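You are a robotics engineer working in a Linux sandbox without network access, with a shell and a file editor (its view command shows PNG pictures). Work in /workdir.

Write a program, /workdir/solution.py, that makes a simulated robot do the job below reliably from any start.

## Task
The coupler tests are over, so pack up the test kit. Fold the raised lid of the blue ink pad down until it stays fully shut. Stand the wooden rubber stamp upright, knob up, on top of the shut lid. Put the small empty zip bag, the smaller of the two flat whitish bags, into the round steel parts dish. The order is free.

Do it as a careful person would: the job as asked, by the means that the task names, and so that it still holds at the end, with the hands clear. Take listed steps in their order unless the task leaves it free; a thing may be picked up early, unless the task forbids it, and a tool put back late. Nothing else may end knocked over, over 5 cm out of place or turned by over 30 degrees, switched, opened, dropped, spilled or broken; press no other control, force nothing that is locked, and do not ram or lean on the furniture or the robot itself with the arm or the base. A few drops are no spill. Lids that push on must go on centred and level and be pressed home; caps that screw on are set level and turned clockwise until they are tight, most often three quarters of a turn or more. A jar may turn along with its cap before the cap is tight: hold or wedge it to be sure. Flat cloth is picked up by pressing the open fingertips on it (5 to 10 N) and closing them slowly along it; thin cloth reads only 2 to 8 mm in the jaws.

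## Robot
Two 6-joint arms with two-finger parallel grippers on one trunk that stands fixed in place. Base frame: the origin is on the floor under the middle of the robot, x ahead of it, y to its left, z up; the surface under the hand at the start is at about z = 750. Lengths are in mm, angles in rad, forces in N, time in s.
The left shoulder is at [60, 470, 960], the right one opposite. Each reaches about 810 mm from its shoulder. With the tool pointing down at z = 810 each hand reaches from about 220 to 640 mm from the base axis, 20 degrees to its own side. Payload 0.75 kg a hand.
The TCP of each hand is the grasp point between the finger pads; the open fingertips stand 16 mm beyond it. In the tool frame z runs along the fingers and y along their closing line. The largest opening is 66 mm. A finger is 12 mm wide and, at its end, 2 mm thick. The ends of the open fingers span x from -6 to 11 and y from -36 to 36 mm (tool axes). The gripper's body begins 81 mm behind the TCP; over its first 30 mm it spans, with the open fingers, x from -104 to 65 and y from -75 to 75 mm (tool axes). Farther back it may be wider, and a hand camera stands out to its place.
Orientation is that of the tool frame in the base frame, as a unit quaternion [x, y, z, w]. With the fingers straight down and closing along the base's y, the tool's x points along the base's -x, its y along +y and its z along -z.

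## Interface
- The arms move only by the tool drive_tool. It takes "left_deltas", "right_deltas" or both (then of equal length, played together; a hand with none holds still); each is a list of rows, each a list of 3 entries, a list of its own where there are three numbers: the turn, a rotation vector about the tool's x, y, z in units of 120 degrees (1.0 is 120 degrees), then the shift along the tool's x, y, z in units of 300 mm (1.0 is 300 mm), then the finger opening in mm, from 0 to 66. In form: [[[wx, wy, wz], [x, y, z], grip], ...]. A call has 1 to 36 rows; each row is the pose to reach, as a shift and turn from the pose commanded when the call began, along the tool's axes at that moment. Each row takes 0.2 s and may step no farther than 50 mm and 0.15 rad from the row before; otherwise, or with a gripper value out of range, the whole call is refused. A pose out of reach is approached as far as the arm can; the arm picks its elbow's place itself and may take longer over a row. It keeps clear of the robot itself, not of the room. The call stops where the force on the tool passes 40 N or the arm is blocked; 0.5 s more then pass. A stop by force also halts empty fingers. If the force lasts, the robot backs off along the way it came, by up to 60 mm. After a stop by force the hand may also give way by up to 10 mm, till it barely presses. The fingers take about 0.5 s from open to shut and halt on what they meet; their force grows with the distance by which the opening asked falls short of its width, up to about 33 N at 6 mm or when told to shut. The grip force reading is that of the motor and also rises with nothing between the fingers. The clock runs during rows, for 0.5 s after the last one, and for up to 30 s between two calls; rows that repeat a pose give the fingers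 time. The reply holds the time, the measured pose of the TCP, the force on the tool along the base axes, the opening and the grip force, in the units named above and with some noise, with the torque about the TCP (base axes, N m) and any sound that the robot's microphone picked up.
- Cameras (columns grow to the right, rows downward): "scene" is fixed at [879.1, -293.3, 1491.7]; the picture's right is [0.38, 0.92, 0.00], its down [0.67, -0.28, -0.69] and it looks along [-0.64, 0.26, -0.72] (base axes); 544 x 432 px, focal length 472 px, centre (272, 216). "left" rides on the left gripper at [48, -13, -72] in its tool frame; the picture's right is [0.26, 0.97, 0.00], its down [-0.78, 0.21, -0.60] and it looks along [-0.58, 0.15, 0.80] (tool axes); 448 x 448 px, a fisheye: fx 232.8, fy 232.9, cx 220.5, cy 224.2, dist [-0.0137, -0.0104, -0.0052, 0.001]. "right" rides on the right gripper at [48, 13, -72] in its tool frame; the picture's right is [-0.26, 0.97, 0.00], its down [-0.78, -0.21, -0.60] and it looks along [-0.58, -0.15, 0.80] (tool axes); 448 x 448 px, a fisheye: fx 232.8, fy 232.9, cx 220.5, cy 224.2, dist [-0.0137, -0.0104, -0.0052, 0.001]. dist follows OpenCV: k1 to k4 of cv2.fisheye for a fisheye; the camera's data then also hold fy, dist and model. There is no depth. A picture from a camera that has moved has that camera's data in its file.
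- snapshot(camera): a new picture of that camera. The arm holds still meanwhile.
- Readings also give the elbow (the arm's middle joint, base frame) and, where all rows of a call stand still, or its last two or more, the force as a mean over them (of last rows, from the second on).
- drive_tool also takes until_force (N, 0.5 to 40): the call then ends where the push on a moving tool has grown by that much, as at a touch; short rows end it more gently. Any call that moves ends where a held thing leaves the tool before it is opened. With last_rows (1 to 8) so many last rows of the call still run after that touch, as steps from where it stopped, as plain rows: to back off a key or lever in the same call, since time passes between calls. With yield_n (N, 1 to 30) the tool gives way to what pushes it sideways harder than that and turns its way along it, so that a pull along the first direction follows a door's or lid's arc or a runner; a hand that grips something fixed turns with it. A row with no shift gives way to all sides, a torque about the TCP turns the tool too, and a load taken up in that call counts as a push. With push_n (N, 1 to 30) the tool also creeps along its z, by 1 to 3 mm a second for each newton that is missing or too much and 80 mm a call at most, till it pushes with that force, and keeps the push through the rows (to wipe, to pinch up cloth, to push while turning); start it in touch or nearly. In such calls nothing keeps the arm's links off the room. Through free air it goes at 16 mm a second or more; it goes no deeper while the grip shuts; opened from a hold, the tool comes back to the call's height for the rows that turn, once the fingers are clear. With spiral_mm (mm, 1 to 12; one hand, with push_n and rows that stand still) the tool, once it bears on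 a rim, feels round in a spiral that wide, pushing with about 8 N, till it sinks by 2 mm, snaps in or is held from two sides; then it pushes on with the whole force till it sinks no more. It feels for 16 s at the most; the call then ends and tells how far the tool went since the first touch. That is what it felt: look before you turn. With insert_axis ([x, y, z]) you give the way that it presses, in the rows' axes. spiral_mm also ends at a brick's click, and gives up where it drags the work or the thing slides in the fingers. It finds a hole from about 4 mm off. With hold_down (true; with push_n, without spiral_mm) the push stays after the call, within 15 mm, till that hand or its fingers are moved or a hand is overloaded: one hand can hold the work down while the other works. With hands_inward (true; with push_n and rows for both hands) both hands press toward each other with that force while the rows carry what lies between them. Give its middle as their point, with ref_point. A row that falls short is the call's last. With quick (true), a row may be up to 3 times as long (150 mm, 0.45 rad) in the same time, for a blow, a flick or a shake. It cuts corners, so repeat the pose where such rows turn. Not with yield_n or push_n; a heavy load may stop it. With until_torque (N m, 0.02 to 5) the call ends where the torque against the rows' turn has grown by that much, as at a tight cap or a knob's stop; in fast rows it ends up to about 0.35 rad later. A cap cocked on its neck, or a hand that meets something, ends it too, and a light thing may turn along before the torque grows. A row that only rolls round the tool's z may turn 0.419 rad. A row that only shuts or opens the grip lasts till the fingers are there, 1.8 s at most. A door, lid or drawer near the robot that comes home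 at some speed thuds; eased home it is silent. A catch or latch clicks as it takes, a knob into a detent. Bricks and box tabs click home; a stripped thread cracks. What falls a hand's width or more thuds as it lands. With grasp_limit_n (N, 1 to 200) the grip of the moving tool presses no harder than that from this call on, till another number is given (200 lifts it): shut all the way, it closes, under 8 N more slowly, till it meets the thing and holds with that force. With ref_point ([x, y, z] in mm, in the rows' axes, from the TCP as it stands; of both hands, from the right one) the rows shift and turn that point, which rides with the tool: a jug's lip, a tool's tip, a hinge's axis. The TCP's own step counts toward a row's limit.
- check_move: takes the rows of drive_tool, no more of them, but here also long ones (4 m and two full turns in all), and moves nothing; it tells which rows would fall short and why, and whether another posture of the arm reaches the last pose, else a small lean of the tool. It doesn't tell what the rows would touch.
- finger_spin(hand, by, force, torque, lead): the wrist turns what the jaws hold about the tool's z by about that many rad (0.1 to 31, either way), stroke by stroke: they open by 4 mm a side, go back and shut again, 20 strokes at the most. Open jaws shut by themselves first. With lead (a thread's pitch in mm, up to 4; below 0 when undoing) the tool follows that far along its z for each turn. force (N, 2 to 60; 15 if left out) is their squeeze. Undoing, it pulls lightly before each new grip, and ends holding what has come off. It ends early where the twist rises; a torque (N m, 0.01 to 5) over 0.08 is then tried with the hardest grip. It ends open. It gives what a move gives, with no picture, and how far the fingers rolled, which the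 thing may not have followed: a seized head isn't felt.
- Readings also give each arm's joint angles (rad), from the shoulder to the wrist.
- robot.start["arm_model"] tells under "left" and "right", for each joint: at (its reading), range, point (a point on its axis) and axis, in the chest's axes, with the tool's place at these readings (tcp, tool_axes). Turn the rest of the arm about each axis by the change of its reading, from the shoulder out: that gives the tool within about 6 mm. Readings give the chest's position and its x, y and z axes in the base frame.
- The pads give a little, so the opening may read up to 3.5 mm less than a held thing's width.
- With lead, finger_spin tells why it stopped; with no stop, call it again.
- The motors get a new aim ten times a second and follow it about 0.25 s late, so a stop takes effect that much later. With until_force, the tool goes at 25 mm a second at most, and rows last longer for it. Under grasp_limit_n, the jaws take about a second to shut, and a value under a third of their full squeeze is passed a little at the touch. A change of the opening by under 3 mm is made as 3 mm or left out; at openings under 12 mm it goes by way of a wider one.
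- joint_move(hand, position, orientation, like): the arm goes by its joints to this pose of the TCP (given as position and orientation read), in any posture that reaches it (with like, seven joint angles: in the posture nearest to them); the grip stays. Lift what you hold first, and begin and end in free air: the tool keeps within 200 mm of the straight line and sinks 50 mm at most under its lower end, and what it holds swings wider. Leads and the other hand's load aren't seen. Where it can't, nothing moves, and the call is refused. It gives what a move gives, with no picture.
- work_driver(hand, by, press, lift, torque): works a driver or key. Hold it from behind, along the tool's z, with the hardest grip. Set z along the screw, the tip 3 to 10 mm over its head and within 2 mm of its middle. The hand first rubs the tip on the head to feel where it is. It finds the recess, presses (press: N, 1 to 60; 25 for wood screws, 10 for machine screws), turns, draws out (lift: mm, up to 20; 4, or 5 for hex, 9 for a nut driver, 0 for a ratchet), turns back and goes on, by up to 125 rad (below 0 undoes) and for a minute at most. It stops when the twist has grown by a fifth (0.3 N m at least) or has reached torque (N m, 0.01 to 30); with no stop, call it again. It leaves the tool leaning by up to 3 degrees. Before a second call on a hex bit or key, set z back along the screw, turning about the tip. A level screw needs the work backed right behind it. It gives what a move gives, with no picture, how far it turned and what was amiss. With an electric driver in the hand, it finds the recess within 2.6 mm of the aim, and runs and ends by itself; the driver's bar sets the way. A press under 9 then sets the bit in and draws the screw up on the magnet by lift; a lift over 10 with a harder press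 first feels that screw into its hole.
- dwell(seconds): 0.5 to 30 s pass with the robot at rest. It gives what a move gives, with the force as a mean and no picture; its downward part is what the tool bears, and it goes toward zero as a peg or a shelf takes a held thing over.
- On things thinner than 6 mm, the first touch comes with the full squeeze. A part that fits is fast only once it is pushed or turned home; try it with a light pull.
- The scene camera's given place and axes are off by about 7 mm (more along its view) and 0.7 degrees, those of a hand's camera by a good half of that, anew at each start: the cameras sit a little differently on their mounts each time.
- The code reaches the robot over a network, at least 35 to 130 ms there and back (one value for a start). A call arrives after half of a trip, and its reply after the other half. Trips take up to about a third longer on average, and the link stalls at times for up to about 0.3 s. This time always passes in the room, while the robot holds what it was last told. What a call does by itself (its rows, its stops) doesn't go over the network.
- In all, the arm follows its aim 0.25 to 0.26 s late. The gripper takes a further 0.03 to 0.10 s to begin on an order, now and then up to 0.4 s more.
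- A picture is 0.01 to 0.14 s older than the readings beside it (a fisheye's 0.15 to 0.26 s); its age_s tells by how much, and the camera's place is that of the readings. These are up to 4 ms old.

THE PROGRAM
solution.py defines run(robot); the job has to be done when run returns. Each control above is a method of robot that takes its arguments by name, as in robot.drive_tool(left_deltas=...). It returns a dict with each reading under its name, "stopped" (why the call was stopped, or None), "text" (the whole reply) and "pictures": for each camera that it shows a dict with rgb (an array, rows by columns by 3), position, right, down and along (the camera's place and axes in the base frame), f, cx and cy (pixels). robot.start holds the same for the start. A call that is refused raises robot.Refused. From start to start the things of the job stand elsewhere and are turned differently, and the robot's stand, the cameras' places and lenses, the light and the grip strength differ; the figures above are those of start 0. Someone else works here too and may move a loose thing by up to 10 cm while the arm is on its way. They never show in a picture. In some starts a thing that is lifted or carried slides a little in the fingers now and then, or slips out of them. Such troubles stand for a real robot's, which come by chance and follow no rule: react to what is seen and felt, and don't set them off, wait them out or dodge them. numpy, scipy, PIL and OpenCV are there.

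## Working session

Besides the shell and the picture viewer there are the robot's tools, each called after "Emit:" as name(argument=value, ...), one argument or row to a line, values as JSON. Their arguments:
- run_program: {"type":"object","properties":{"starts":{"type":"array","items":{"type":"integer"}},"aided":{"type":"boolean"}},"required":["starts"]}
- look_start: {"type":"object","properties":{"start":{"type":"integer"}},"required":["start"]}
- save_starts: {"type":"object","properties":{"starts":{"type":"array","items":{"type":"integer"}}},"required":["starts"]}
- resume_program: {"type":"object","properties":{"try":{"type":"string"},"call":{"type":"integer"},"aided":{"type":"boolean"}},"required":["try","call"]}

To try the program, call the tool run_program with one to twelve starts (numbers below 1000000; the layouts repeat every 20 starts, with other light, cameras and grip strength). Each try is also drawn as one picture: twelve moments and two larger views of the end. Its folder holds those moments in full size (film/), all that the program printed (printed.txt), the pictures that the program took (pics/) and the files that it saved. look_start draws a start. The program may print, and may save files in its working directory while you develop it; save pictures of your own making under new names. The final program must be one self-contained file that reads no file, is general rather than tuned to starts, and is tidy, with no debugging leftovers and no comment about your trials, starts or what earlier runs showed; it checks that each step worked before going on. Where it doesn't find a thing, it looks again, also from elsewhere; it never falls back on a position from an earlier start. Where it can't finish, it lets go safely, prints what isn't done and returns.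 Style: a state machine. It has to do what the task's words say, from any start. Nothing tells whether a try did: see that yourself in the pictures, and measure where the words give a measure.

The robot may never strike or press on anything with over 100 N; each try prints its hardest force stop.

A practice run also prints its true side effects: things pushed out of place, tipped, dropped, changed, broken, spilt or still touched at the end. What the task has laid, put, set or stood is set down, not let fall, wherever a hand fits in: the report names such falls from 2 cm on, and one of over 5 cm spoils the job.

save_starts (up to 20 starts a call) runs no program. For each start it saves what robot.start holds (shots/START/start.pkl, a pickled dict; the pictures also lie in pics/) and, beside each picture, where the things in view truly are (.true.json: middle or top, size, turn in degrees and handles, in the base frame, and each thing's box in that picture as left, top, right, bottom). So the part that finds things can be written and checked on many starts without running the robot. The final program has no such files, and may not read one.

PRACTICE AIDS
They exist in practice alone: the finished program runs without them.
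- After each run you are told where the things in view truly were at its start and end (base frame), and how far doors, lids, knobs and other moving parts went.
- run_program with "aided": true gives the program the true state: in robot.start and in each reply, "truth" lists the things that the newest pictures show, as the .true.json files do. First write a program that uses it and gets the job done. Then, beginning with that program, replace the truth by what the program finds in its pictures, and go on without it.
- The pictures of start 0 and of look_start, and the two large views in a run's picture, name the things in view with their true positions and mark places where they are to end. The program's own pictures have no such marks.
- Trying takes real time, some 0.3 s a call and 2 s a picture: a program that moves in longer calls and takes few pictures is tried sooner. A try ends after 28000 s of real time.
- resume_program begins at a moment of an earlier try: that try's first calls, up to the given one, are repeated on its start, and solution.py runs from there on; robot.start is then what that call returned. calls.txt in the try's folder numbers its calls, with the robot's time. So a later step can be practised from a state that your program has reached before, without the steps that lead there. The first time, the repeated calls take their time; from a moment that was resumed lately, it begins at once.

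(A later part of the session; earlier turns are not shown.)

View /workdir/runs/035_start117/film.png

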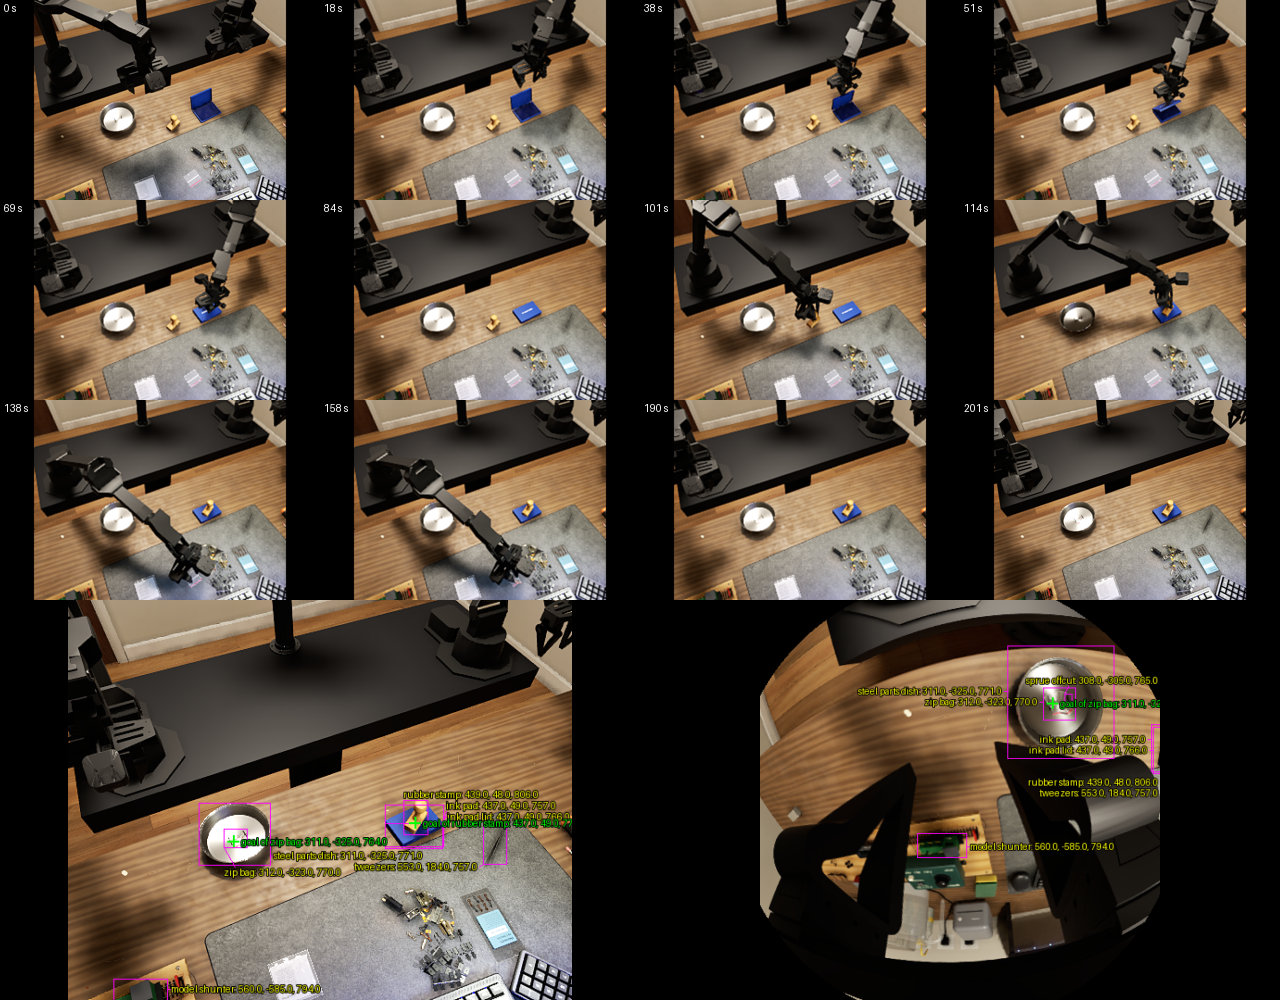

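Emit:
run_program(
  starts=[120,121,122,123,124,125,126,127,128,129],
  aided=false,
)

```text
start 120: the program ran to its end; ended at 197 s after 114 calls; force stops 0; side effects: none; picture: runs/036_start120/film.png
truly, at the start (base frame, mm): ink pad lid middle [336.0, 201.0, 790.0], turned to 110.5 degrees (shut 0.0, open 178.0); rubber stamp middle [278.0, -85.0, 788.0], turned -59.0 degrees; ink pad middle [281.0, 193.0, 757.0], turned -82.0 degrees; zip bag middle [613.0, -102.0, 754.0], its own corners [[586.0, -79.0, 753.0], [594.0, -131.0, 754.0], [639.0, -124.0, 754.0], [632.0, -73.0, 753.0]], 100% lying open; dish top [267.0, -262.0, 764.0], turned -137.0 degrees; tweezers middle [503.0, 234.0, 757.0], turned -58.0 degrees; tweezers leg middle [505.0, 239.0, 757.0], turned to -0.0 degrees (shut 0.0, open 5.0); steel parts dish middle [267.0, -262.0, 771.0], turned -137.0 degrees; sprue offcut middle [253.0, -259.0, 765.0], turned -102.0 degrees; black height gauge middle [529.0, -39.0, 763.0], turned -154.0 degrees; studded height gauge middle [566.0, -16.0, 759.0], turned -82.0 degrees; grey height gauge middle [586.0, 26.0, 760.0], turned -53.0 degrees; blister pack middle [643.0, 119.0, 756.0], turned -96.0 degrees; brown height gauge middle [620.0, 29.0, 761.0], turned 0.0 degrees; cross screwdriver middle [620.0, 410.0, 765.0], turned -4.0 degrees; leaflet bag middle [580.0, -270.0, 753.0], its own corners [[541.0, -229.0, 753.0], [536.0, -306.0, 753.0], [619.0, -312.0, 753.0], [624.0, -234.0, 753.0]], 100% lying open
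truly, at the end (base frame, mm): ink pad lid middle [282.0, 191.0, 766.0], turned to -0.0 degrees (shut 0.0, open 178.0); rubber stamp middle [282.0, 191.0, 806.0], turned -44.0 degrees; ink pad middle [282.0, 191.0, 757.0], turned -82.0 degrees; zip bag middle [261.0, -262.0, 773.0], its own corners [[241.0, -252.0, 765.0], [259.0, -291.0, 780.0], [280.0, -257.0, 766.0], [266.0, -238.0, 781.0]], 53% lying open; dish top [267.0, -262.0, 764.0], turned -137.0 degrees; sprue offcut middle [283.0, -264.0, 765.0], turned -117.0 degrees; model shunter middle [510.0, -535.0, 794.0], turned -90.0 degrees; steel parts dish middle [267.0, -262.0, 771.0], turned -137.0 degrees; sprue offcut middle [253.0, -259.0, 765.0], turned -102.0 degrees; small screwdriver middle [540.0, 555.0, 754.0], turned 28.0 degrees; tweezers middle [503.0, 234.0, 757.0], turned -58.0 degrees; speed knob middle [621.0, -562.0, 818.0], turned to 0.0 degrees (shut 0.0, open 270.0); tweezers leg middle [505.0, 239.0, 757.0], turned to -0.0 degrees (shut 0.0, open 5.0); open wagon middle [510.0, -720.0, 785.0], turned -90.0 degrees; direction slider middle [601.0, -640.0, 815.0], slid to 18.0 (shut 0.0, open 18.0); cross screwdriver middle [620.0, 410.0, 765.0], turned -4.0 degrees
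truly, parts that move: ink pad lid turns from 0 (shut) to 178 (open) degrees: 110.5 at the start, -0 to 110.5 on the way, -0 at the end; tweezers leg turns from 0 (shut) to 5 (open) degrees: -0 at the start, -0 to -0 on the way, -0 at the end; speed knob turns from 0 (shut) to 270 (open) degrees: 0 at the start, 0 to 0 on the way, 0 at the end; keyboard second alt key slides from 0 (shut) to 4 (open) mm: -0 at the start, -0 to -0 on the way, -0 at the end; keyboard fn key slides from 0 (shut) to 4 (open) mm: -0 at the start, -0 to -0 on the way, -0 at the end; keyboard menu key slides from 0 (shut) to 4 (open) mm: -0 at the start, -0 to -0 on the way, -0 at the end; model shunter axle turns from 0 (shut) to 360 (open) degrees: 0 at the start, 0 to 0 on the way, 0 at the end; model shunter axle turns from 0 (shut) to 360 (open) degrees: 0 at the start, 0 to 0 on the way, 0 at the end
Done.

start 121: the program ran to its end; ended at 193 s after 115 calls; force stops 0; side effects: none; picture: runs/036_start121/film.png
truly, at the start (base frame, mm): ink pad lid middle [290.0, -45.0, 790.0], turned to 110.5 degrees (shut 0.0, open 178.0); rubber stamp middle [382.0, -148.0, 788.0], turned 171.0 degrees; ink pad middle [286.0, 10.0, 757.0], turned -176.0 degrees; zip bag middle [663.0, -152.0, 754.0], its own corners [[636.0, -129.0, 753.0], [644.0, -181.0, 754.0], [689.0, -174.0, 754.0], [682.0, -123.0, 753.0]], 100% lying open; dish top [401.0, -377.0, 764.0], turned 56.0 degrees; steel parts dish middle [401.0, -377.0, 771.0], turned 56.0 degrees; tweezers middle [553.0, 184.0, 757.0], turned -58.0 degrees; tweezers leg middle [555.0, 189.0, 757.0], turned to -0.0 degrees (shut 0.0, open 5.0); black height gauge middle [579.0, -89.0, 763.0], turned -154.0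 degrees; leaflet bag middle [630.0, -320.0, 753.0], its own corners [[590.0, -279.0, 753.0], [586.0, -356.0, 753.0], [669.0, -362.0, 753.0], [674.0, -284.0, 753.0]], 100% lying open; scratched height gauge middle [595.0, -31.0, 759.0], turned 180.0 degrees
truly, at the end (base frame, mm): ink pad lid middle [288.0, 10.0, 766.0], turned to -0.0 degrees (shut 0.0, open 178.0); rubber stamp middle [288.0, 9.0, 806.0], turned -169.0 degrees; ink pad middle [288.0, 10.0, 757.0], turned -177.0 degrees; zip bag middle [397.0, -377.0, 769.0], its own corners [[384.0, -354.0, 765.0], [375.0, -398.0, 766.0], [413.0, -395.0, 764.0], [418.0, -361.0, 767.0]], 64% lying open; dish top [401.0, -377.0, 764.0], turned 56.0 degrees; steel parts dish middle [401.0, -377.0, 771.0], turned 56.0 degrees; model shunter middle [560.0, -585.0, 794.0], turned -90.0 degrees; tweezers middle [553.0, 184.0, 757.0], turned -58.0 degrees
truly, parts that move: ink pad lid turns from 0 (shut) to 178 (open) degrees: 110.5 at the start, -0 to 110.5 on the way, -0 at the end; tweezers leg turns from 0 (shut) to 5 (open) degrees: -0 at the start, -0 to -0 on the way, -0 at the end; keyboard second alt key slides from 0 (shut) to 4 (open) mm: -0 at the start, -0 to -0 on the way, -0 at the end; keyboard forward arrow key slides from 0 (shut) to 4 (open) mm: -0 at the start, -0 to -0 on the way, -0 at the end; keyboard down arrow key slides from 0 (shut) to 4 (open) mm: -0 at the start, -0 to -0 on the way, -0 at the end; model shunter axle turns from 0 (shut) to 360 (open) degrees: 0 at the start, 0 to 0 on the way, 0 at the end; speed knob turns from 0 (shut) to 270 (open) degrees: 0 at the start, 0 to 0 on the way, 0 at the end; keyboard back arrow key slides from 0 (shut) to 4 (open) mm: -0 at the start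, -0 to -0 on the way, -0 at the end
Done.

start 122: the program ran to its end; ended at 171 s after 106 calls; force stops 0; side effects: none; picture: runs/036_start122/film.png
truly, at the start (base frame, mm): ink pad lid middle [309.0, 148.0, 790.0], turned to 110.5 degrees (shut 0.0, open 178.0); rubber stamp middle [304.0, -24.0, 788.0], turned 71.0 degrees; ink pad middle [258.0, 169.0, 757.0], turned -112.0 degrees; zip bag middle [613.0, -102.0, 754.0], its own corners [[586.0, -79.0, 753.0], [594.0, -131.0, 754.0], [639.0, -124.0, 754.0], [632.0, -73.0, 753.0]], 100% lying open; dish top [322.0, -215.0, 764.0], turned -120.0 degrees; sprue offcut middle [337.0, -212.0, 765.0], turned -100.0 degrees; steel parts dish middle [322.0, -215.0, 771.0], turned -120.0 degrees; sprue offcut middle [308.0, -216.0, 765.0], turned -85.0 degrees; tweezers middle [503.0, 234.0, 757.0], turned -58.0 degrees; tweezers leg middle [505.0, 239.0, 757.0], turned to -0.0 degrees (shut 0.0, open 5.0); black height gauge middle [529.0, -39.0, 763.0], turned -154.0 degrees; studded height gauge middle [566.0, -16.0, 759.0], turned -82.0 degrees; scratched height gauge middle [545.0, 19.0, 759.0], turned 180.0 degrees; leaflet bag middle [580.0, -270.0, 753.0], its own corners [[541.0, -229.0, 753.0], [536.0, -306.0, 753.0], [619.0, -312.0, 753.0], [624.0, -234.0, 753.0]], 100% lying open; grey height gauge middle [586.0, 26.0, 760.0], turned -53.0 degrees; brown height gauge middle [620.0, 29.0, 761.0], turned 0.0 degrees
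truly, at the end (base frame, mm): ink pad lid middle [258.0, 168.0, 766.0], turned to -0.0 degrees (shut 0.0, open 178.0); rubber stamp middle [258.0, 169.0, 806.0], turned 79.0 degrees; ink pad middle [258.0, 168.0, 757.0], turned -112.0 degrees; zip bag middle [323.0, -215.0, 770.0], its own corners [[310.0, -196.0, 764.0], [307.0, -241.0, 765.0], [347.0, -225.0, 764.0], [339.0, -193.0, 772.0]], 67% lying open; dish top [322.0, -215.0, 764.0], turned -120.0 degrees; model shunter middle [510.0, -535.0, 794.0], turned -90.0 degrees; sprue offcut middle [308.0, -216.0, 765.0], turned -85.0 degrees; steel parts dish middle [322.0, -215.0, 771.0], turned -120.0 degrees; tweezers middle [503.0, 234.0, 757.0], turned -58.0 degrees; speed knob middle [621.0, -562.0, 818.0], turned to 0.0 degrees (shut 0.0, open 270.0); tweezers leg middle [505.0, 239.0, 757.0], turned to -0.0 degrees (shut 0.0, open 5.0); open wagon middle [510.0, -720.0, 785.0], turned -90.0 degrees; cross screwdriver middle [620.0, 410.0, 765.0], turned -4.0 degrees; leaflet bag middle [580.0, -270.0, 753.0], its own corners [[541.0, -229.0, 753.0], [536.0, -306.0, 753.0], [619.0, -312.0, 753.0], [624.0, -234.0, 753.0]], 100% lying open; art brush middle [630.0, 480.0, 755.0], turned 7.0 degrees
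truly, parts that move: ink pad lid turns from 0 (shut) to 178 (open) degrees: 110.5 at the start, -0 to 110.5 on the way, -0 at the end; tweezers leg turns from 0 (shut) to 5 (open) degrees: -0 at the start, -0 to -0 on the way, -0 at the end; model shunter axle turns from 0 (shut) to 360 (open) degrees: 0 at the start, 0 to 0 on the way, 0 at the end; model shunter axle turns from 0 (shut) to 360 (open) degrees: 0 at the start, 0 to 0 on the way, 0 at the end; model shunter axle turns from 0 (shut) to 360 (open) degrees: 0 at the start, 0 to 0 on the way, 0 at the end; speed knob turns from 0 (shut) to 270 (open) degrees: 0 at the start, 0 to 0 on the way, 0 at the end; keyboard second alt key slides from 0 (shut) to 4 (open) mm: -0 at the start, -0 to -0 on the way, -0 at the end; keyboard fn key slides from 0 (shut) to 4 (open) mm: -0 at the start, -0 to -0 on the way, -0 at the end
Done.

start 123: the program ran to its end; ended at 192 s after 110 calls; force stops 0; side effects: none; picture: runs/036_start123/film.png
truly, at the start (base frame, mm): ink pad lid middle [347.0, 109.0, 790.0], turned to 110.5 degrees (shut 0.0, open 178.0); rubber stamp middle [379.0, -139.0, 788.0], turned 62.0 degrees; ink pad middle [341.0, 54.0, 757.0], turned -6.0 degrees; zip bag middle [663.0, -152.0, 754.0], its own corners [[636.0, -129.0, 753.0], [644.0, -181.0, 754.0], [689.0, -174.0, 754.0], [682.0, -123.0, 753.0]], 100% lying open; dish top [313.0, -397.0, 764.0], turned -51.0 degrees; steel parts dish middle [313.0, -397.0, 771.0], turned -51.0 degrees; sprue offcut middle [309.0, -411.0, 765.0], turned -16.0 degrees; tweezers middle [553.0, 184.0, 757.0], turned -58.0 degrees; tweezers leg middle [555.0, 189.0, 757.0], turned to -0.0 degrees (shut 0.0, open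 5.0); leaflet bag middle [630.0, -320.0, 753.0], its own corners [[590.0, -279.0, 753.0], [586.0, -356.0, 753.0], [669.0, -362.0, 753.0], [674.0, -284.0, 753.0]], 100% lying open; scratched height gauge middle [595.0, -31.0, 759.0], turned 180.0 degrees; black height gauge middle [579.0, -89.0, 763.0], turned -154.0 degrees; studded height gauge middle [616.0, -66.0, 759.0], turned -82.0 degrees; grey height gauge middle [636.0, -24.0, 760.0], turned -53.0 degrees; model shunter middle [560.0, -585.0, 794.0], turned -90.0 degrees; brown height gauge middle [670.0, -21.0, 761.0], turned 0.0 degrees
truly, at the end (base frame, mm): ink pad lid middle [342.0, 53.0, 766.0], turned to -0.0 degrees (shut 0.0, open 178.0); rubber stamp middle [343.0, 55.0, 806.0], turned 79.0 degrees; ink pad middle [342.0, 53.0, 757.0], turned -6.0 degrees; zip bag middle [306.0, -401.0, 771.0], its own corners [[288.0, -382.0, 764.0], [284.0, -421.0, 772.0], [320.0, -416.0, 767.0], [327.0, -380.0, 771.0]], 60% lying open; dish top [313.0, -397.0, 764.0], turned -51.0 degrees; steel parts dish middle [313.0, -397.0, 771.0], turned -51.0 degrees; model shunter middle [560.0, -585.0, 794.0], turned -90.0 degrees; tweezers middle [553.0, 184.0, 757.0], turned -58.0 degrees
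truly, parts that move: ink pad lid turns from 0 (shut) to 178 (open) degrees: 110.5 at the start, -0 to 110.5 on the way, -0 at the end; tweezers leg turns from 0 (shut) to 5 (open) degrees: -0 at the start, -0 to -0 on the way, -0 at the end; keyboard second alt key slides from 0 (shut) to 4 (open) mm: -0 at the start, -0 to -0 on the way, -0 at the end; keyboard menu key slides from 0 (shut) to 4 (open) mm: -0 at the start, -0 to -0 on the way, -0 at the end; open wagon axle turns from 0 (shut) to 360 (open) degrees: -0 at the start, -0 to -0 on the way, -0 at the end; direction slider slides from 0 (shut) to 18 (open) mm: 18 at the start, 18 to 18 on the way, 18 at the end
Done.

start 124: the program ran to its end; ended at 196 s after 114 calls; force stops 0; side effects: none; picture: runs/036_start124/film.png
truly, at the start (base frame, mm): ink pad lid middle [460.0, 75.0, 790.0], turned to 110.5 degrees (shut 0.0, open 178.0); rubber stamp middle [301.0, -40.0, 788.0], turned 118.0 degrees; ink pad middle [410.0, 98.0, 757.0], turned -114.0 degrees; zip bag middle [663.0, -152.0, 754.0], its own corners [[636.0, -129.0, 753.0], [644.0, -181.0, 754.0], [689.0, -174.0, 754.0], [682.0, -123.0, 753.0]], 100% lying open; dish top [401.0, -304.0, 764.0], turned 5.0 degrees; tweezers middle [553.0, 184.0, 757.0], turned -58.0 degrees; tweezers leg middle [555.0, 189.0, 757.0], turned to -0.0 degrees (shut 0.0, open 5.0); steel parts dish middle [401.0, -304.0, 771.0], turned 5.0 degrees; whisker coupler middle [615.0, -9.0, 760.0], turned 95.0 degrees; scratched height gauge middle [595.0, -31.0, 759.0], turned 180.0 degrees; coupler box middle [633.0, 4.0, 754.0], turned -132.0 degrees; grey height gauge middle [636.0, -24.0, 760.0], turned -53.0 degrees;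 black height gauge middle [579.0, -89.0, 763.0], turned -154.0 degrees; blister pack middle [693.0, 69.0, 756.0], turned -96.0 degrees; studded height gauge middle [616.0, -66.0, 759.0], turned -82.0 degrees; cross screwdriver middle [670.0, 360.0, 765.0], turned -4.0 degrees
truly, at the end (base frame, mm): ink pad lid middle [411.0, 95.0, 766.0], turned to -0.0 degrees (shut 0.0, open 178.0); rubber stamp middle [411.0, 97.0, 806.0], turned 135.0 degrees; ink pad middle [411.0, 95.0, 757.0], turned -113.0 degrees; zip bag middle [399.0, -301.0, 770.0], its own corners [[377.0, -285.0, 768.0], [380.0, -322.0, 766.0], [417.0, -316.0, 764.0], [417.0, -277.0, 771.0]], 65% lying open; dish top [401.0, -304.0, 764.0], turned 5.0 degrees; steel parts dish middle [401.0, -304.0, 771.0], turned 5.0 degrees; model shunter middle [560.0, -585.0, 794.0], turned -90.0 degrees
truly, parts that move: ink pad lid turns from 0 (shut) to 178 (open) degrees: 110.5 at the start, -0 to 110.5 on the way, -0 at the end; tweezers leg turns from 0 (shut) to 5 (open) degrees: -0 at the start, -0 to -0 on the way, -0 at the end; keyboard second alt key slides from 0 (shut) to 4 (open) mm: -0 at the start, -0 to -0 on the way, -0 at the end; model shunter axle turns from 0 (shut) to 360 (open) degrees: 0 at the start, 0 to 0 on the way, 0 at the end; model shunter axle turns from 0 (shut) to 360 (open) degrees: 0 at the start, 0 to 0 on the way, 0 at the end; model shunter axle turns from 0 (shut) to 360 (open) degrees: 0 at the start, 0 to 0 on the way, 0 at the end; keyboard forward arrow key slides from 0 (shut) to 4 (open) mm: -0 at the start, -0 to -0 on the way, -0 at the end; keyboard down arrow key slides from 0 (shut) to 4 (open) mm: -0 at the start, -0 to -0 on the way, -0 at the end
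Done.

start 125: the program ran to its end; ended at 200 s after 107 calls; force stops 0; side effects: none; picture: runs/036_start125/film.png
truly, at the start (base frame, mm): ink pad lid middle [286.0, 18.0, 790.0], turned to 110.5 degrees (shut 0.0, open 178.0); rubber stamp middle [332.0, -5.0, 788.0], turned 164.0 degrees; ink pad middle [277.0, 73.0, 757.0], turned -171.0 degrees; zip bag middle [663.0, -152.0, 754.0], its own corners [[636.0, -129.0, 753.0], [644.0, -181.0, 754.0], [689.0, -174.0, 754.0], [682.0, -123.0, 753.0]], 100% lying open; dish top [336.0, -299.0, 764.0], turned 138.0 degrees; sprue offcut middle [338.0, -285.0, 765.0], turned 173.0 degrees; steel parts dish middle [336.0, -299.0, 771.0], turned 138.0 degrees; tweezers middle [553.0, 184.0, 757.0], turned -58.0 degrees; sprue offcut middle [335.0, -315.0, 765.0], turned 158.0 degrees; tweezers leg middle [555.0, 189.0, 757.0], turned to -0.0 degrees (shut 0.0, open 5.0); black height gauge middle [579.0, -89.0, 763.0], turned -154.0 degrees; scratched height gauge middle [595.0, -31.0, 759.0], turned 180.0 degrees; studded height gauge middle [616.0, -66.0, 759.0], turned -82.0 degrees; grey height gauge middle [636.0, -24.0, 760.0], turned -53.0 degrees; leaflet bag middle [630.0, -320.0, 753.0], its own corners [[590.0, -279.0, 753.0], [586.0, -356.0, 753.0], [669.0, -362.0, 753.0], [674.0, -284.0, 753.0]], 100% lying open; blister pack middle [693.0, 69.0, 756.0], turned -96.0 degrees
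truly, at the end (base frame, mm): ink pad lid middle [278.0, 72.0, 766.0], turned to -0.0 degrees (shut 0.0, open 178.0); rubber stamp middle [276.0, 72.0, 806.0], turned 163.0 degrees; ink pad middle [277.0, 72.0, 757.0], turned -171.0 degrees; zip bag middle [330.0, -304.0, 771.0], its own corners [[310.0, -291.0, 765.0], [314.0, -328.0, 774.0], [349.0, -314.0, 764.0], [344.0, -279.0, 774.0]], 58% lying open; dish top [336.0, -299.0, 764.0], turned 138.0 degrees; steel parts dish middle [336.0, -299.0, 771.0], turned 138.0 degrees; model shunter middle [560.0, -585.0, 794.0], turned -90.0 degrees
truly, parts that move: ink pad lid turns from 0 (shut) to 178 (open) degrees: 110.5 at the start, 0 to 110.5 on the way, -0 at the end; tweezers leg turns from 0 (shut) to 5 (open) degrees: -0 at the start, -0 to -0 on the way, -0 at the end; keyboard second alt key slides from 0 (shut) to 4 (open) mm: -0 at the start, -0 to -0 on the way, -0 at the end; keyboard fn key slides from 0 (shut) to 4 (open) mm: -0 at the start, -0 to -0 on the way, -0 at the end; keyboard menu key slides from 0 (shut) to 4 (open) mm: -0 at the start, -0 to -0 on the way, -0 at the end; model shunter axle turns from 0 (shut) to 360 (open) degrees: 0 at the start, 0 to 0 on the way, 0 at the end; model shunter axle turns from 0 (shut) to 360 (open) degrees: 0 at the start, 0 to 0 on the way, 0 at the end; model shunter axle turns from 0 (shut) to 360 (open) degrees: 0 at the start, 0 to 0 on the way, 0 at the end
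Done.

start 126: the program ran to its end; ended at 199 s after 106 calls; force stops 0; side effects: none; picture: runs/036_start126/film.png
truly, at the start (base frame, mm): ink pad lid middle [306.0, 89.0, 790.0], turned to 110.5 degrees (shut 0.0, open 178.0); rubber stamp middle [395.0, -157.0, 788.0], turned -90.0 degrees; ink pad middle [356.0, 66.0, 757.0], turned 66.0 degrees; zip bag middle [613.0, -152.0, 754.0], its own corners [[586.0, -129.0, 753.0], [594.0, -181.0, 754.0], [639.0, -174.0, 754.0], [632.0, -123.0, 753.0]], 100% lying open; dish top [290.0, -342.0, 764.0], turned 128.0 degrees; sprue offcut middle [295.0, -328.0, 765.0], turned 163.0 degrees; steel parts dish middle [290.0, -342.0, 771.0], turned 128.0 degrees; sprue offcut middle [287.0, -357.0, 765.0], turned 148.0 degrees; black height gauge middle [529.0, -89.0, 763.0], turned -154.0 degrees; tweezers middle [503.0, 184.0, 757.0], turned -58.0 degrees; tweezers leg middle [505.0, 189.0, 757.0], turned to -0.0 degrees (shut 0.0, open 5.0); scratched height gauge middle [545.0, -31.0, 759.0], turned 180.0 degrees; studded height gauge middle [566.0, -66.0, 759.0], turned -82.0 degrees; whisker coupler middle [565.0, -9.0, 760.0], turned 95.0 degrees; plastic coupler middle [570.0, 4.0, 757.0], turned -100.0 degrees; leaflet bag middle [580.0, -320.0, 753.0], its own corners [[540.0, -279.0, 753.0], [536.0, -356.0, 753.0], [619.0, -362.0, 753.0], [624.0, -284.0, 753.0]], 100% lying open
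truly, at the end (base frame, mm): ink pad lid middle [360.0, 63.0, 766.0], turned to -0.0 degrees (shut 0.0, open 178.0); rubber stamp middle [359.0, 62.0, 806.0], turned -72.0 degrees; ink pad middle [360.0, 63.0, 757.0], turned 66.0 degrees; zip bag middle [289.0, -338.0, 771.0], its own corners [[271.0, -325.0, 764.0], [273.0, -362.0, 773.0], [307.0, -346.0, 764.0], [303.0, -315.0, 778.0]], 52% lying open; dish top [290.0, -342.0, 764.0], turned 128.0 degrees; steel parts dish middle [290.0, -342.0, 771.0], turned 128.0 degrees; model shunter middle [510.0, -585.0, 794.0], turned -90.0 degrees; speed knob middle [621.0, -612.0, 818.0], turned to 0.0 degrees (shut 0.0, open 270.0); leaflet bag middle [580.0, -320.0, 753.0], its own corners [[540.0, -279.0, 753.0], [536.0, -356.0, 753.0], [619.0, -362.0, 753.0], [624.0, -284.0, 753.0]], 100% lying open; cross screwdriver middle [620.0, 360.0, 765.0], turned -4.0 degrees; tweezers middle [503.0, 184.0, 757.0], turned -58.0 degrees; direction slider middle [601.0, -690.0, 815.0], slid to 18.0 (shut 0.0, open 18.0); open wagon middle [510.0, -770.0, 785.0], turned -90.0 degrees; tweezers leg middle [505.0, 189.0, 757.0], turned to -0.0 degrees (shut 0.0, open 5.0)
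truly, parts that move: ink pad lid turns from 0 (shut) to 178 (open) degrees: 110.5 at the start, -0 to 110.5 on the way, -0 at the end; tweezers leg turns from 0 (shut) to 5 (open) degrees: -0 at the start, -0 to -0 on the way, -0 at the end; speed knob turns from 0 (shut) to 270 (open) degrees: 0 at the start, 0 to 0 on the way, 0 at the end; direction slider slides from 0 (shut) to 18 (open) mm: 18 at the start, 18 to 18 on the way, 18 at the end; keyboard second alt key slides from 0 (shut) to 4 (open) mm: -0 at the start, -0 to -0 on the way, -0 at the end; model shunter axle turns from 0 (shut) to 360 (open) degrees: 0 at the start, 0 to 0 on the way, 0 at the end; model shunter axle turns from 0 (shut) to 360 (open) degrees: 0 at the start, 0 to 0 on the way, 0 at the end; model shunter axle turns from 0 (shut) to 360 (open) degrees: 0 at the start, 0 to 0 on the way, 0 at the end
Done.

start 127: the program ran to its end; ended at 181 s after 102 calls; force stops 0; side effects: none; picture: runs/036_start127/film.png
truly, at the start (base frame, mm): ink pad lid middle [367.0, 90.0, 790.0], turned to 110.5 degrees (shut 0.0, open 178.0); rubber stamp middle [267.0, -60.0, 788.0], turned -166.0 degrees; ink pad middle [336.0, 136.0, 757.0], turned -146.0 degrees; zip bag middle [613.0, -102.0, 754.0], its own corners [[586.0, -79.0, 753.0], [594.0, -131.0, 754.0], [639.0, -124.0, 754.0], [632.0, -72.0, 753.0]], 100% lying open; dish top [322.0, -231.0, 764.0], turned -111.0 degrees; sprue offcut middle [337.0, -226.0, 765.0], turned -91.0 degrees; steel parts dish middle [322.0, -231.0, 771.0], turned -111.0 degrees; sprue offcut middle [308.0, -234.0, 765.0], turned -76.0 degrees; tweezers middle [503.0, 234.0, 757.0], turned -58.0 degrees; tweezers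 leg middle [505.0, 239.0, 757.0], turned to -0.0 degrees (shut 0.0, open 5.0); black height gauge middle [529.0, -38.0, 763.0], turned -154.0 degrees; trip pin coupler middle [552.0, -33.0, 756.0], turned 93.0 degrees; leaflet bag middle [580.0, -270.0, 753.0], its own corners [[541.0, -228.0, 753.0], [536.0, -306.0, 753.0], [619.0, -312.0, 753.0], [624.0, -234.0, 753.0]], 100% lying open; studded height gauge middle [566.0, -16.0, 759.0], turned -82.0 degrees; scratched height gauge middle [545.0, 19.0, 759.0], turned 180.0 degrees; plain shank coupler middle [595.0, -8.0, 755.0], turned 84.0 degrees
truly, at the end (base frame, mm): ink pad lid middle [336.0, 136.0, 766.0], turned to -0.0 degrees (shut 0.0, open 178.0); rubber stamp middle [334.0, 134.0, 806.0], turned -150.0 degrees; ink pad middle [336.0, 136.0, 757.0], turned -146.0 degrees; zip bag middle [319.0, -228.0, 770.0], its own corners [[296.0, -217.0, 767.0], [305.0, -253.0, 772.0], [337.0, -240.0, 764.0], [329.0, -202.0, 769.0]], 60% lying open; dish top [322.0, -231.0, 764.0], turned -111.0 degrees; model shunter middle [510.0, -535.0, 794.0], turned -90.0 degrees; sprue offcut middle [308.0, -234.0, 765.0], turned -76.0 degrees; steel parts dish middle [322.0, -231.0, 771.0], turned -111.0 degrees; tweezers middle [503.0, 234.0, 757.0], turned -58.0 degrees; speed knob middle [621.0, -562.0, 818.0], turned to 0.0 degrees (shut 0.0, open 270.0); open wagon middle [510.0, -720.0, 785.0], turned -90.0 degrees; tweezers leg middle [505.0, 239.0, 757.0], turned to -0.0 degrees (shut 0.0, open 5.0); cross screwdriver middle [620.0, 410.0, 765.0], turned -4.0 degrees; leaflet bag middle [580.0, -270.0, 753.0], its own corners [[541.0, -228.0, 753.0], [536.0, -306.0, 753.0], [619.0, -312.0, 753.0], [624.0,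 -234.0, 753.0]], 100% lying open; art brush middle [630.0, 480.0, 755.0], turned 7.0 degrees
truly, parts that move: ink pad lid turns from 0 (shut) to 178 (open) degrees: 110.5 at the start, -0 to 110.5 on the way, -0 at the end; tweezers leg turns from 0 (shut) to 5 (open) degrees: -0 at the start, -0 to -0 on the way, -0 at the end; speed knob turns from 0 (shut) to 270 (open) degrees: 0 at the start, 0 to 0 on the way, 0 at the end; keyboard second alt key slides from 0 (shut) to 4 (open) mm: -0 at the start, -0 to -0 on the way, -0 at the end; keyboard fn key slides from 0 (shut) to 4 (open) mm: -0 at the start, -0 to -0 on the way, -0 at the end; model shunter axle turns from 0 (shut) to 360 (open) degrees: 0 at the start, 0 to 0 on the way, 0 at the end
Done.

start 128: the program ran to its end; ended at 224 s after 118 calls; force stops 0; side effects: none; picture: runs/036_start128/film.png
truly, at the start (base frame, mm): ink pad lid middle [258.0, 222.0, 790.0], turned to 110.5 degrees (shut 0.0, open 178.0); rubber stamp middle [309.0, -108.0, 788.0], turned -66.0 degrees; ink pad middle [295.0, 181.0, 757.0], turned 42.0 degrees; zip bag middle [613.0, -152.0, 754.0], its own corners [[586.0, -129.0, 753.0], [594.0, -181.0, 754.0], [639.0, -174.0, 754.0], [632.0, -122.0, 753.0]], 100% lying open; dish top [299.0, -399.0, 764.0], turned 73.0 degrees; tweezers middle [503.0, 184.0, 757.0], turned -58.0 degrees; tweezers leg middle [505.0, 189.0, 757.0], turned to -0.0 degrees (shut 0.0, open 5.0); scratched height gauge middle [545.0, -31.0, 759.0], turned 180.0 degrees; cross screwdriver middle [620.0, 360.0, 765.0], turned -4.0 degrees; blister pack middle [643.0, 69.0, 756.0], turned -96.0 degrees; black height gauge middle [529.0, -88.0, 763.0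], turned -154.0 degrees; grey height gauge middle [586.0, -24.0, 760.0], turned -53.0 degrees; studded height gauge middle [566.0, -66.0, 759.0], turned -82.0 degrees; brown height gauge middle [620.0, -20.0, 761.0], turned 0.0 degrees; pencil middle [660.0, 325.0, 754.0], turned 1.0 degrees; steel parts dish middle [299.0, -399.0, 771.0], turned 73.0 degrees
truly, at the end (base frame, mm): ink pad lid middle [303.0, 113.0, 766.0], turned to -0.0 degrees (shut 0.0, open 178.0); rubber stamp middle [304.0, 113.0, 806.0], turned -55.0 degrees; ink pad middle [303.0, 113.0, 757.0], turned 31.0 degrees; zip bag middle [296.0, -395.0, 770.0], its own corners [[289.0, -374.0, 764.0], [274.0, -416.0, 770.0], [314.0, -413.0, 764.0], [317.0, -377.0, 772.0]], 64% lying open; dish top [299.0, -399.0, 764.0], turned 73.0 degrees; steel parts dish middle [299.0, -399.0, 771.0], turned 73.0 degrees; model shunter middle [510.0, -585.0, 794.0], turned -90.0 degrees; speed knob middle [621.0, -612.0, 818.0], turned to 0.0 degrees (shut 0.0, open 270.0); leaflet bag middle [580.0, -320.0, 753.0], its own corners [[541.0, -278.0, 753.0], [536.0, -356.0, 753.0], [619.0, -362.0, 753.0], [624.0, -284.0, 753.0]], 100% lying open; cross screwdriver middle [620.0, 360.0, 765.0], turned -4.0 degrees; tweezers middle [503.0, 184.0, 757.0], turned -58.0 degrees; tweezers leg middle [505.0, 189.0, 757.0], turned to -0.0 degrees (shut 0.0, open 5.0); direction slider middle [601.0, -690.0, 815.0], slid to 18.0 (shut 0.0, open 18.0); open wagon middle [510.0, -770.0, 785.0], turned -90.0 degrees; art brush middle [630.0, 430.0, 755.0], turned 7.0 degrees
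truly, parts that move: ink pad lid turns from 0 (shut) to 178 (open) degrees: 110.5 at the start, -0 to 112.1 on the way, -0 at the end; tweezers leg turns from 0 (shut) to 5 (open) degrees: -0 at the start, -0 to -0 on the way, -0 at the end; speed knob turns from 0 (shut) to 270 (open) degrees: 0 at the start, 0 to 0 on the way, 0 at the end; keyboard second alt key slides from 0 (shut) to 4 (open) mm: -0 at the start, -0 to -0 on the way, -0 at the end; keyboard forward arrow key slides from 0 (shut) to 4 (open) mm: -0 at the start, -0 to -0 on the way, -0 at the end; keyboard down arrow key slides from 0 (shut) to 4 (open) mm: -0 at the start, -0 to -0 on the way, -0 at the end; open wagon axle turns from 0 (shut) to 360 (open) degrees: -0 at the start, -0 to -0 on the way, -0 at the end; direction slider slides from 0 (shut) to 18 (open) mm: 18 at the start, 18 to 18 on the way, 18 at the end
reach_lid: the ink pad is not in sight
reach_lid: the ink pad has moved
Done.

start 129: the program ran to its end; ended at 224 s after 131 calls; force stops 0; side effects: none; picture: runs/036_start129/film.png
truly, at the start (base frame, mm): ink pad lid middle [257.0, -167.0, 790.0], turned to 110.5 degrees (shut 0.0, open 178.0); rubber stamp middle [334.0, -5.0, 788.0], turned -75.0 degrees; ink pad middle [247.0, -112.0, 757.0], turned -170.0 degrees; zip bag middle [613.0, -202.0, 754.0], its own corners [[586.0, -179.0, 753.0], [594.0, -231.0, 754.0], [639.0, -224.0, 754.0], [632.0, -173.0, 753.0]], 100% lying open; dish top [271.0, -295.0, 764.0], turned -87.0 degrees; sprue offcut middle [282.0, -285.0, 765.0], turned -67.0 degrees; steel parts dish middle [271.0, -295.0, 771.0], turned -87.0 degrees; sprue offcut middle [259.0, -304.0, 765.0], turned -52.0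 degrees; tweezers middle [503.0, 134.0, 757.0], turned -58.0 degrees; tweezers leg middle [505.0, 139.0, 757.0], turned to -0.0 degrees (shut 0.0, open 5.0); scratched height gauge middle [545.0, -81.0, 759.0], turned 180.0 degrees; whisker coupler middle [552.0, -65.0, 755.0], turned 26.0 degrees; whisker coupler middle [565.0, -59.0, 760.0], turned 95.0 degrees; plastic coupler middle [570.0, -46.0, 757.0], turned -100.0 degrees; whisker coupler middle [565.0, -54.0, 755.0], turned -28.0 degrees; black height gauge middle [529.0, -139.0, 763.0], turned -154.0 degrees
truly, at the end (base frame, mm): ink pad lid middle [250.0, -109.0, 766.0], turned to -0.0 degrees (shut 0.0, open 178.0); rubber stamp middle [251.0, -108.0, 806.0], turned -67.0 degrees; ink pad middle [250.0, -109.0, 757.0], turned -170.0 degrees; zip bag middle [266.0, -296.0, 769.0], its own corners [[242.0, -283.0, 764.0], [260.0, -326.0, 769.0], [290.0, -298.0, 764.0], [277.0, -272.0, 767.0]], 66% lying open; dish top [271.0, -295.0, 764.0], turned -87.0 degrees; sprue offcut middle [259.0, -304.0, 765.0], turned -52.0 degrees; steel parts dish middle [271.0, -295.0, 771.0], turned -87.0 degrees; sprue offcut middle [283.0, -284.0, 765.0], turned -67.0 degrees; model shunter middle [510.0, -635.0, 794.0], turned -90.0 degrees; scale tare button middle [474.0, 710.0, 769.0], slid to -0.0 (shut 0.0, open 2.0); leaflet bag middle [580.0, -370.0, 753.0], its own corners [[540.0, -329.0, 753.0], [536.0, -406.0, 753.0], [619.0, -412.0, 753.0], [624.0, -334.0, 753.0]], 100% lying open; test card middle [300.0, 800.0, 750.0], turned -84.0 degrees; speed knob middle [621.0, -662.0, 818.0], turned to 0.0 degrees (shut 0.0, open 270.0); cross screwdriver middle [620.0, 310.0, 765.0], turned -4.0 degrees
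truly, parts that move: ink pad lid turns from 0 (shut) to 178 (open) degrees: 110.5 at the start, -0 to 110.5 on the way, -0 at the end; tweezers leg turns from 0 (shut) to 5 (open) degrees: -0 at the start, -0 to -0 on the way, -0 at the end; scale tare button slides from 0 (shut) to 2 (open) mm: -0 at the start, -0 to -0 on the way, -0 at the end; keyboard space key slides from 0 (shut) to 4 (open) mm: -0 at the start, -0 to -0 on the way, -0 at the end; keyboard second alt key slides from 0 (shut) to 4 (open) mm: -0 at the start, -0 to -0 on the way, -0 at the end; speed knob turns from 0 (shut) to 270 (open) degrees: 0 at the start, 0 to 0 on the way, 0 at the end
pinch_bag: the right arm was stopped: stopped in row 1 (right hand): the held thing left the tool; the commanded pose is now the measured one
Done.
```

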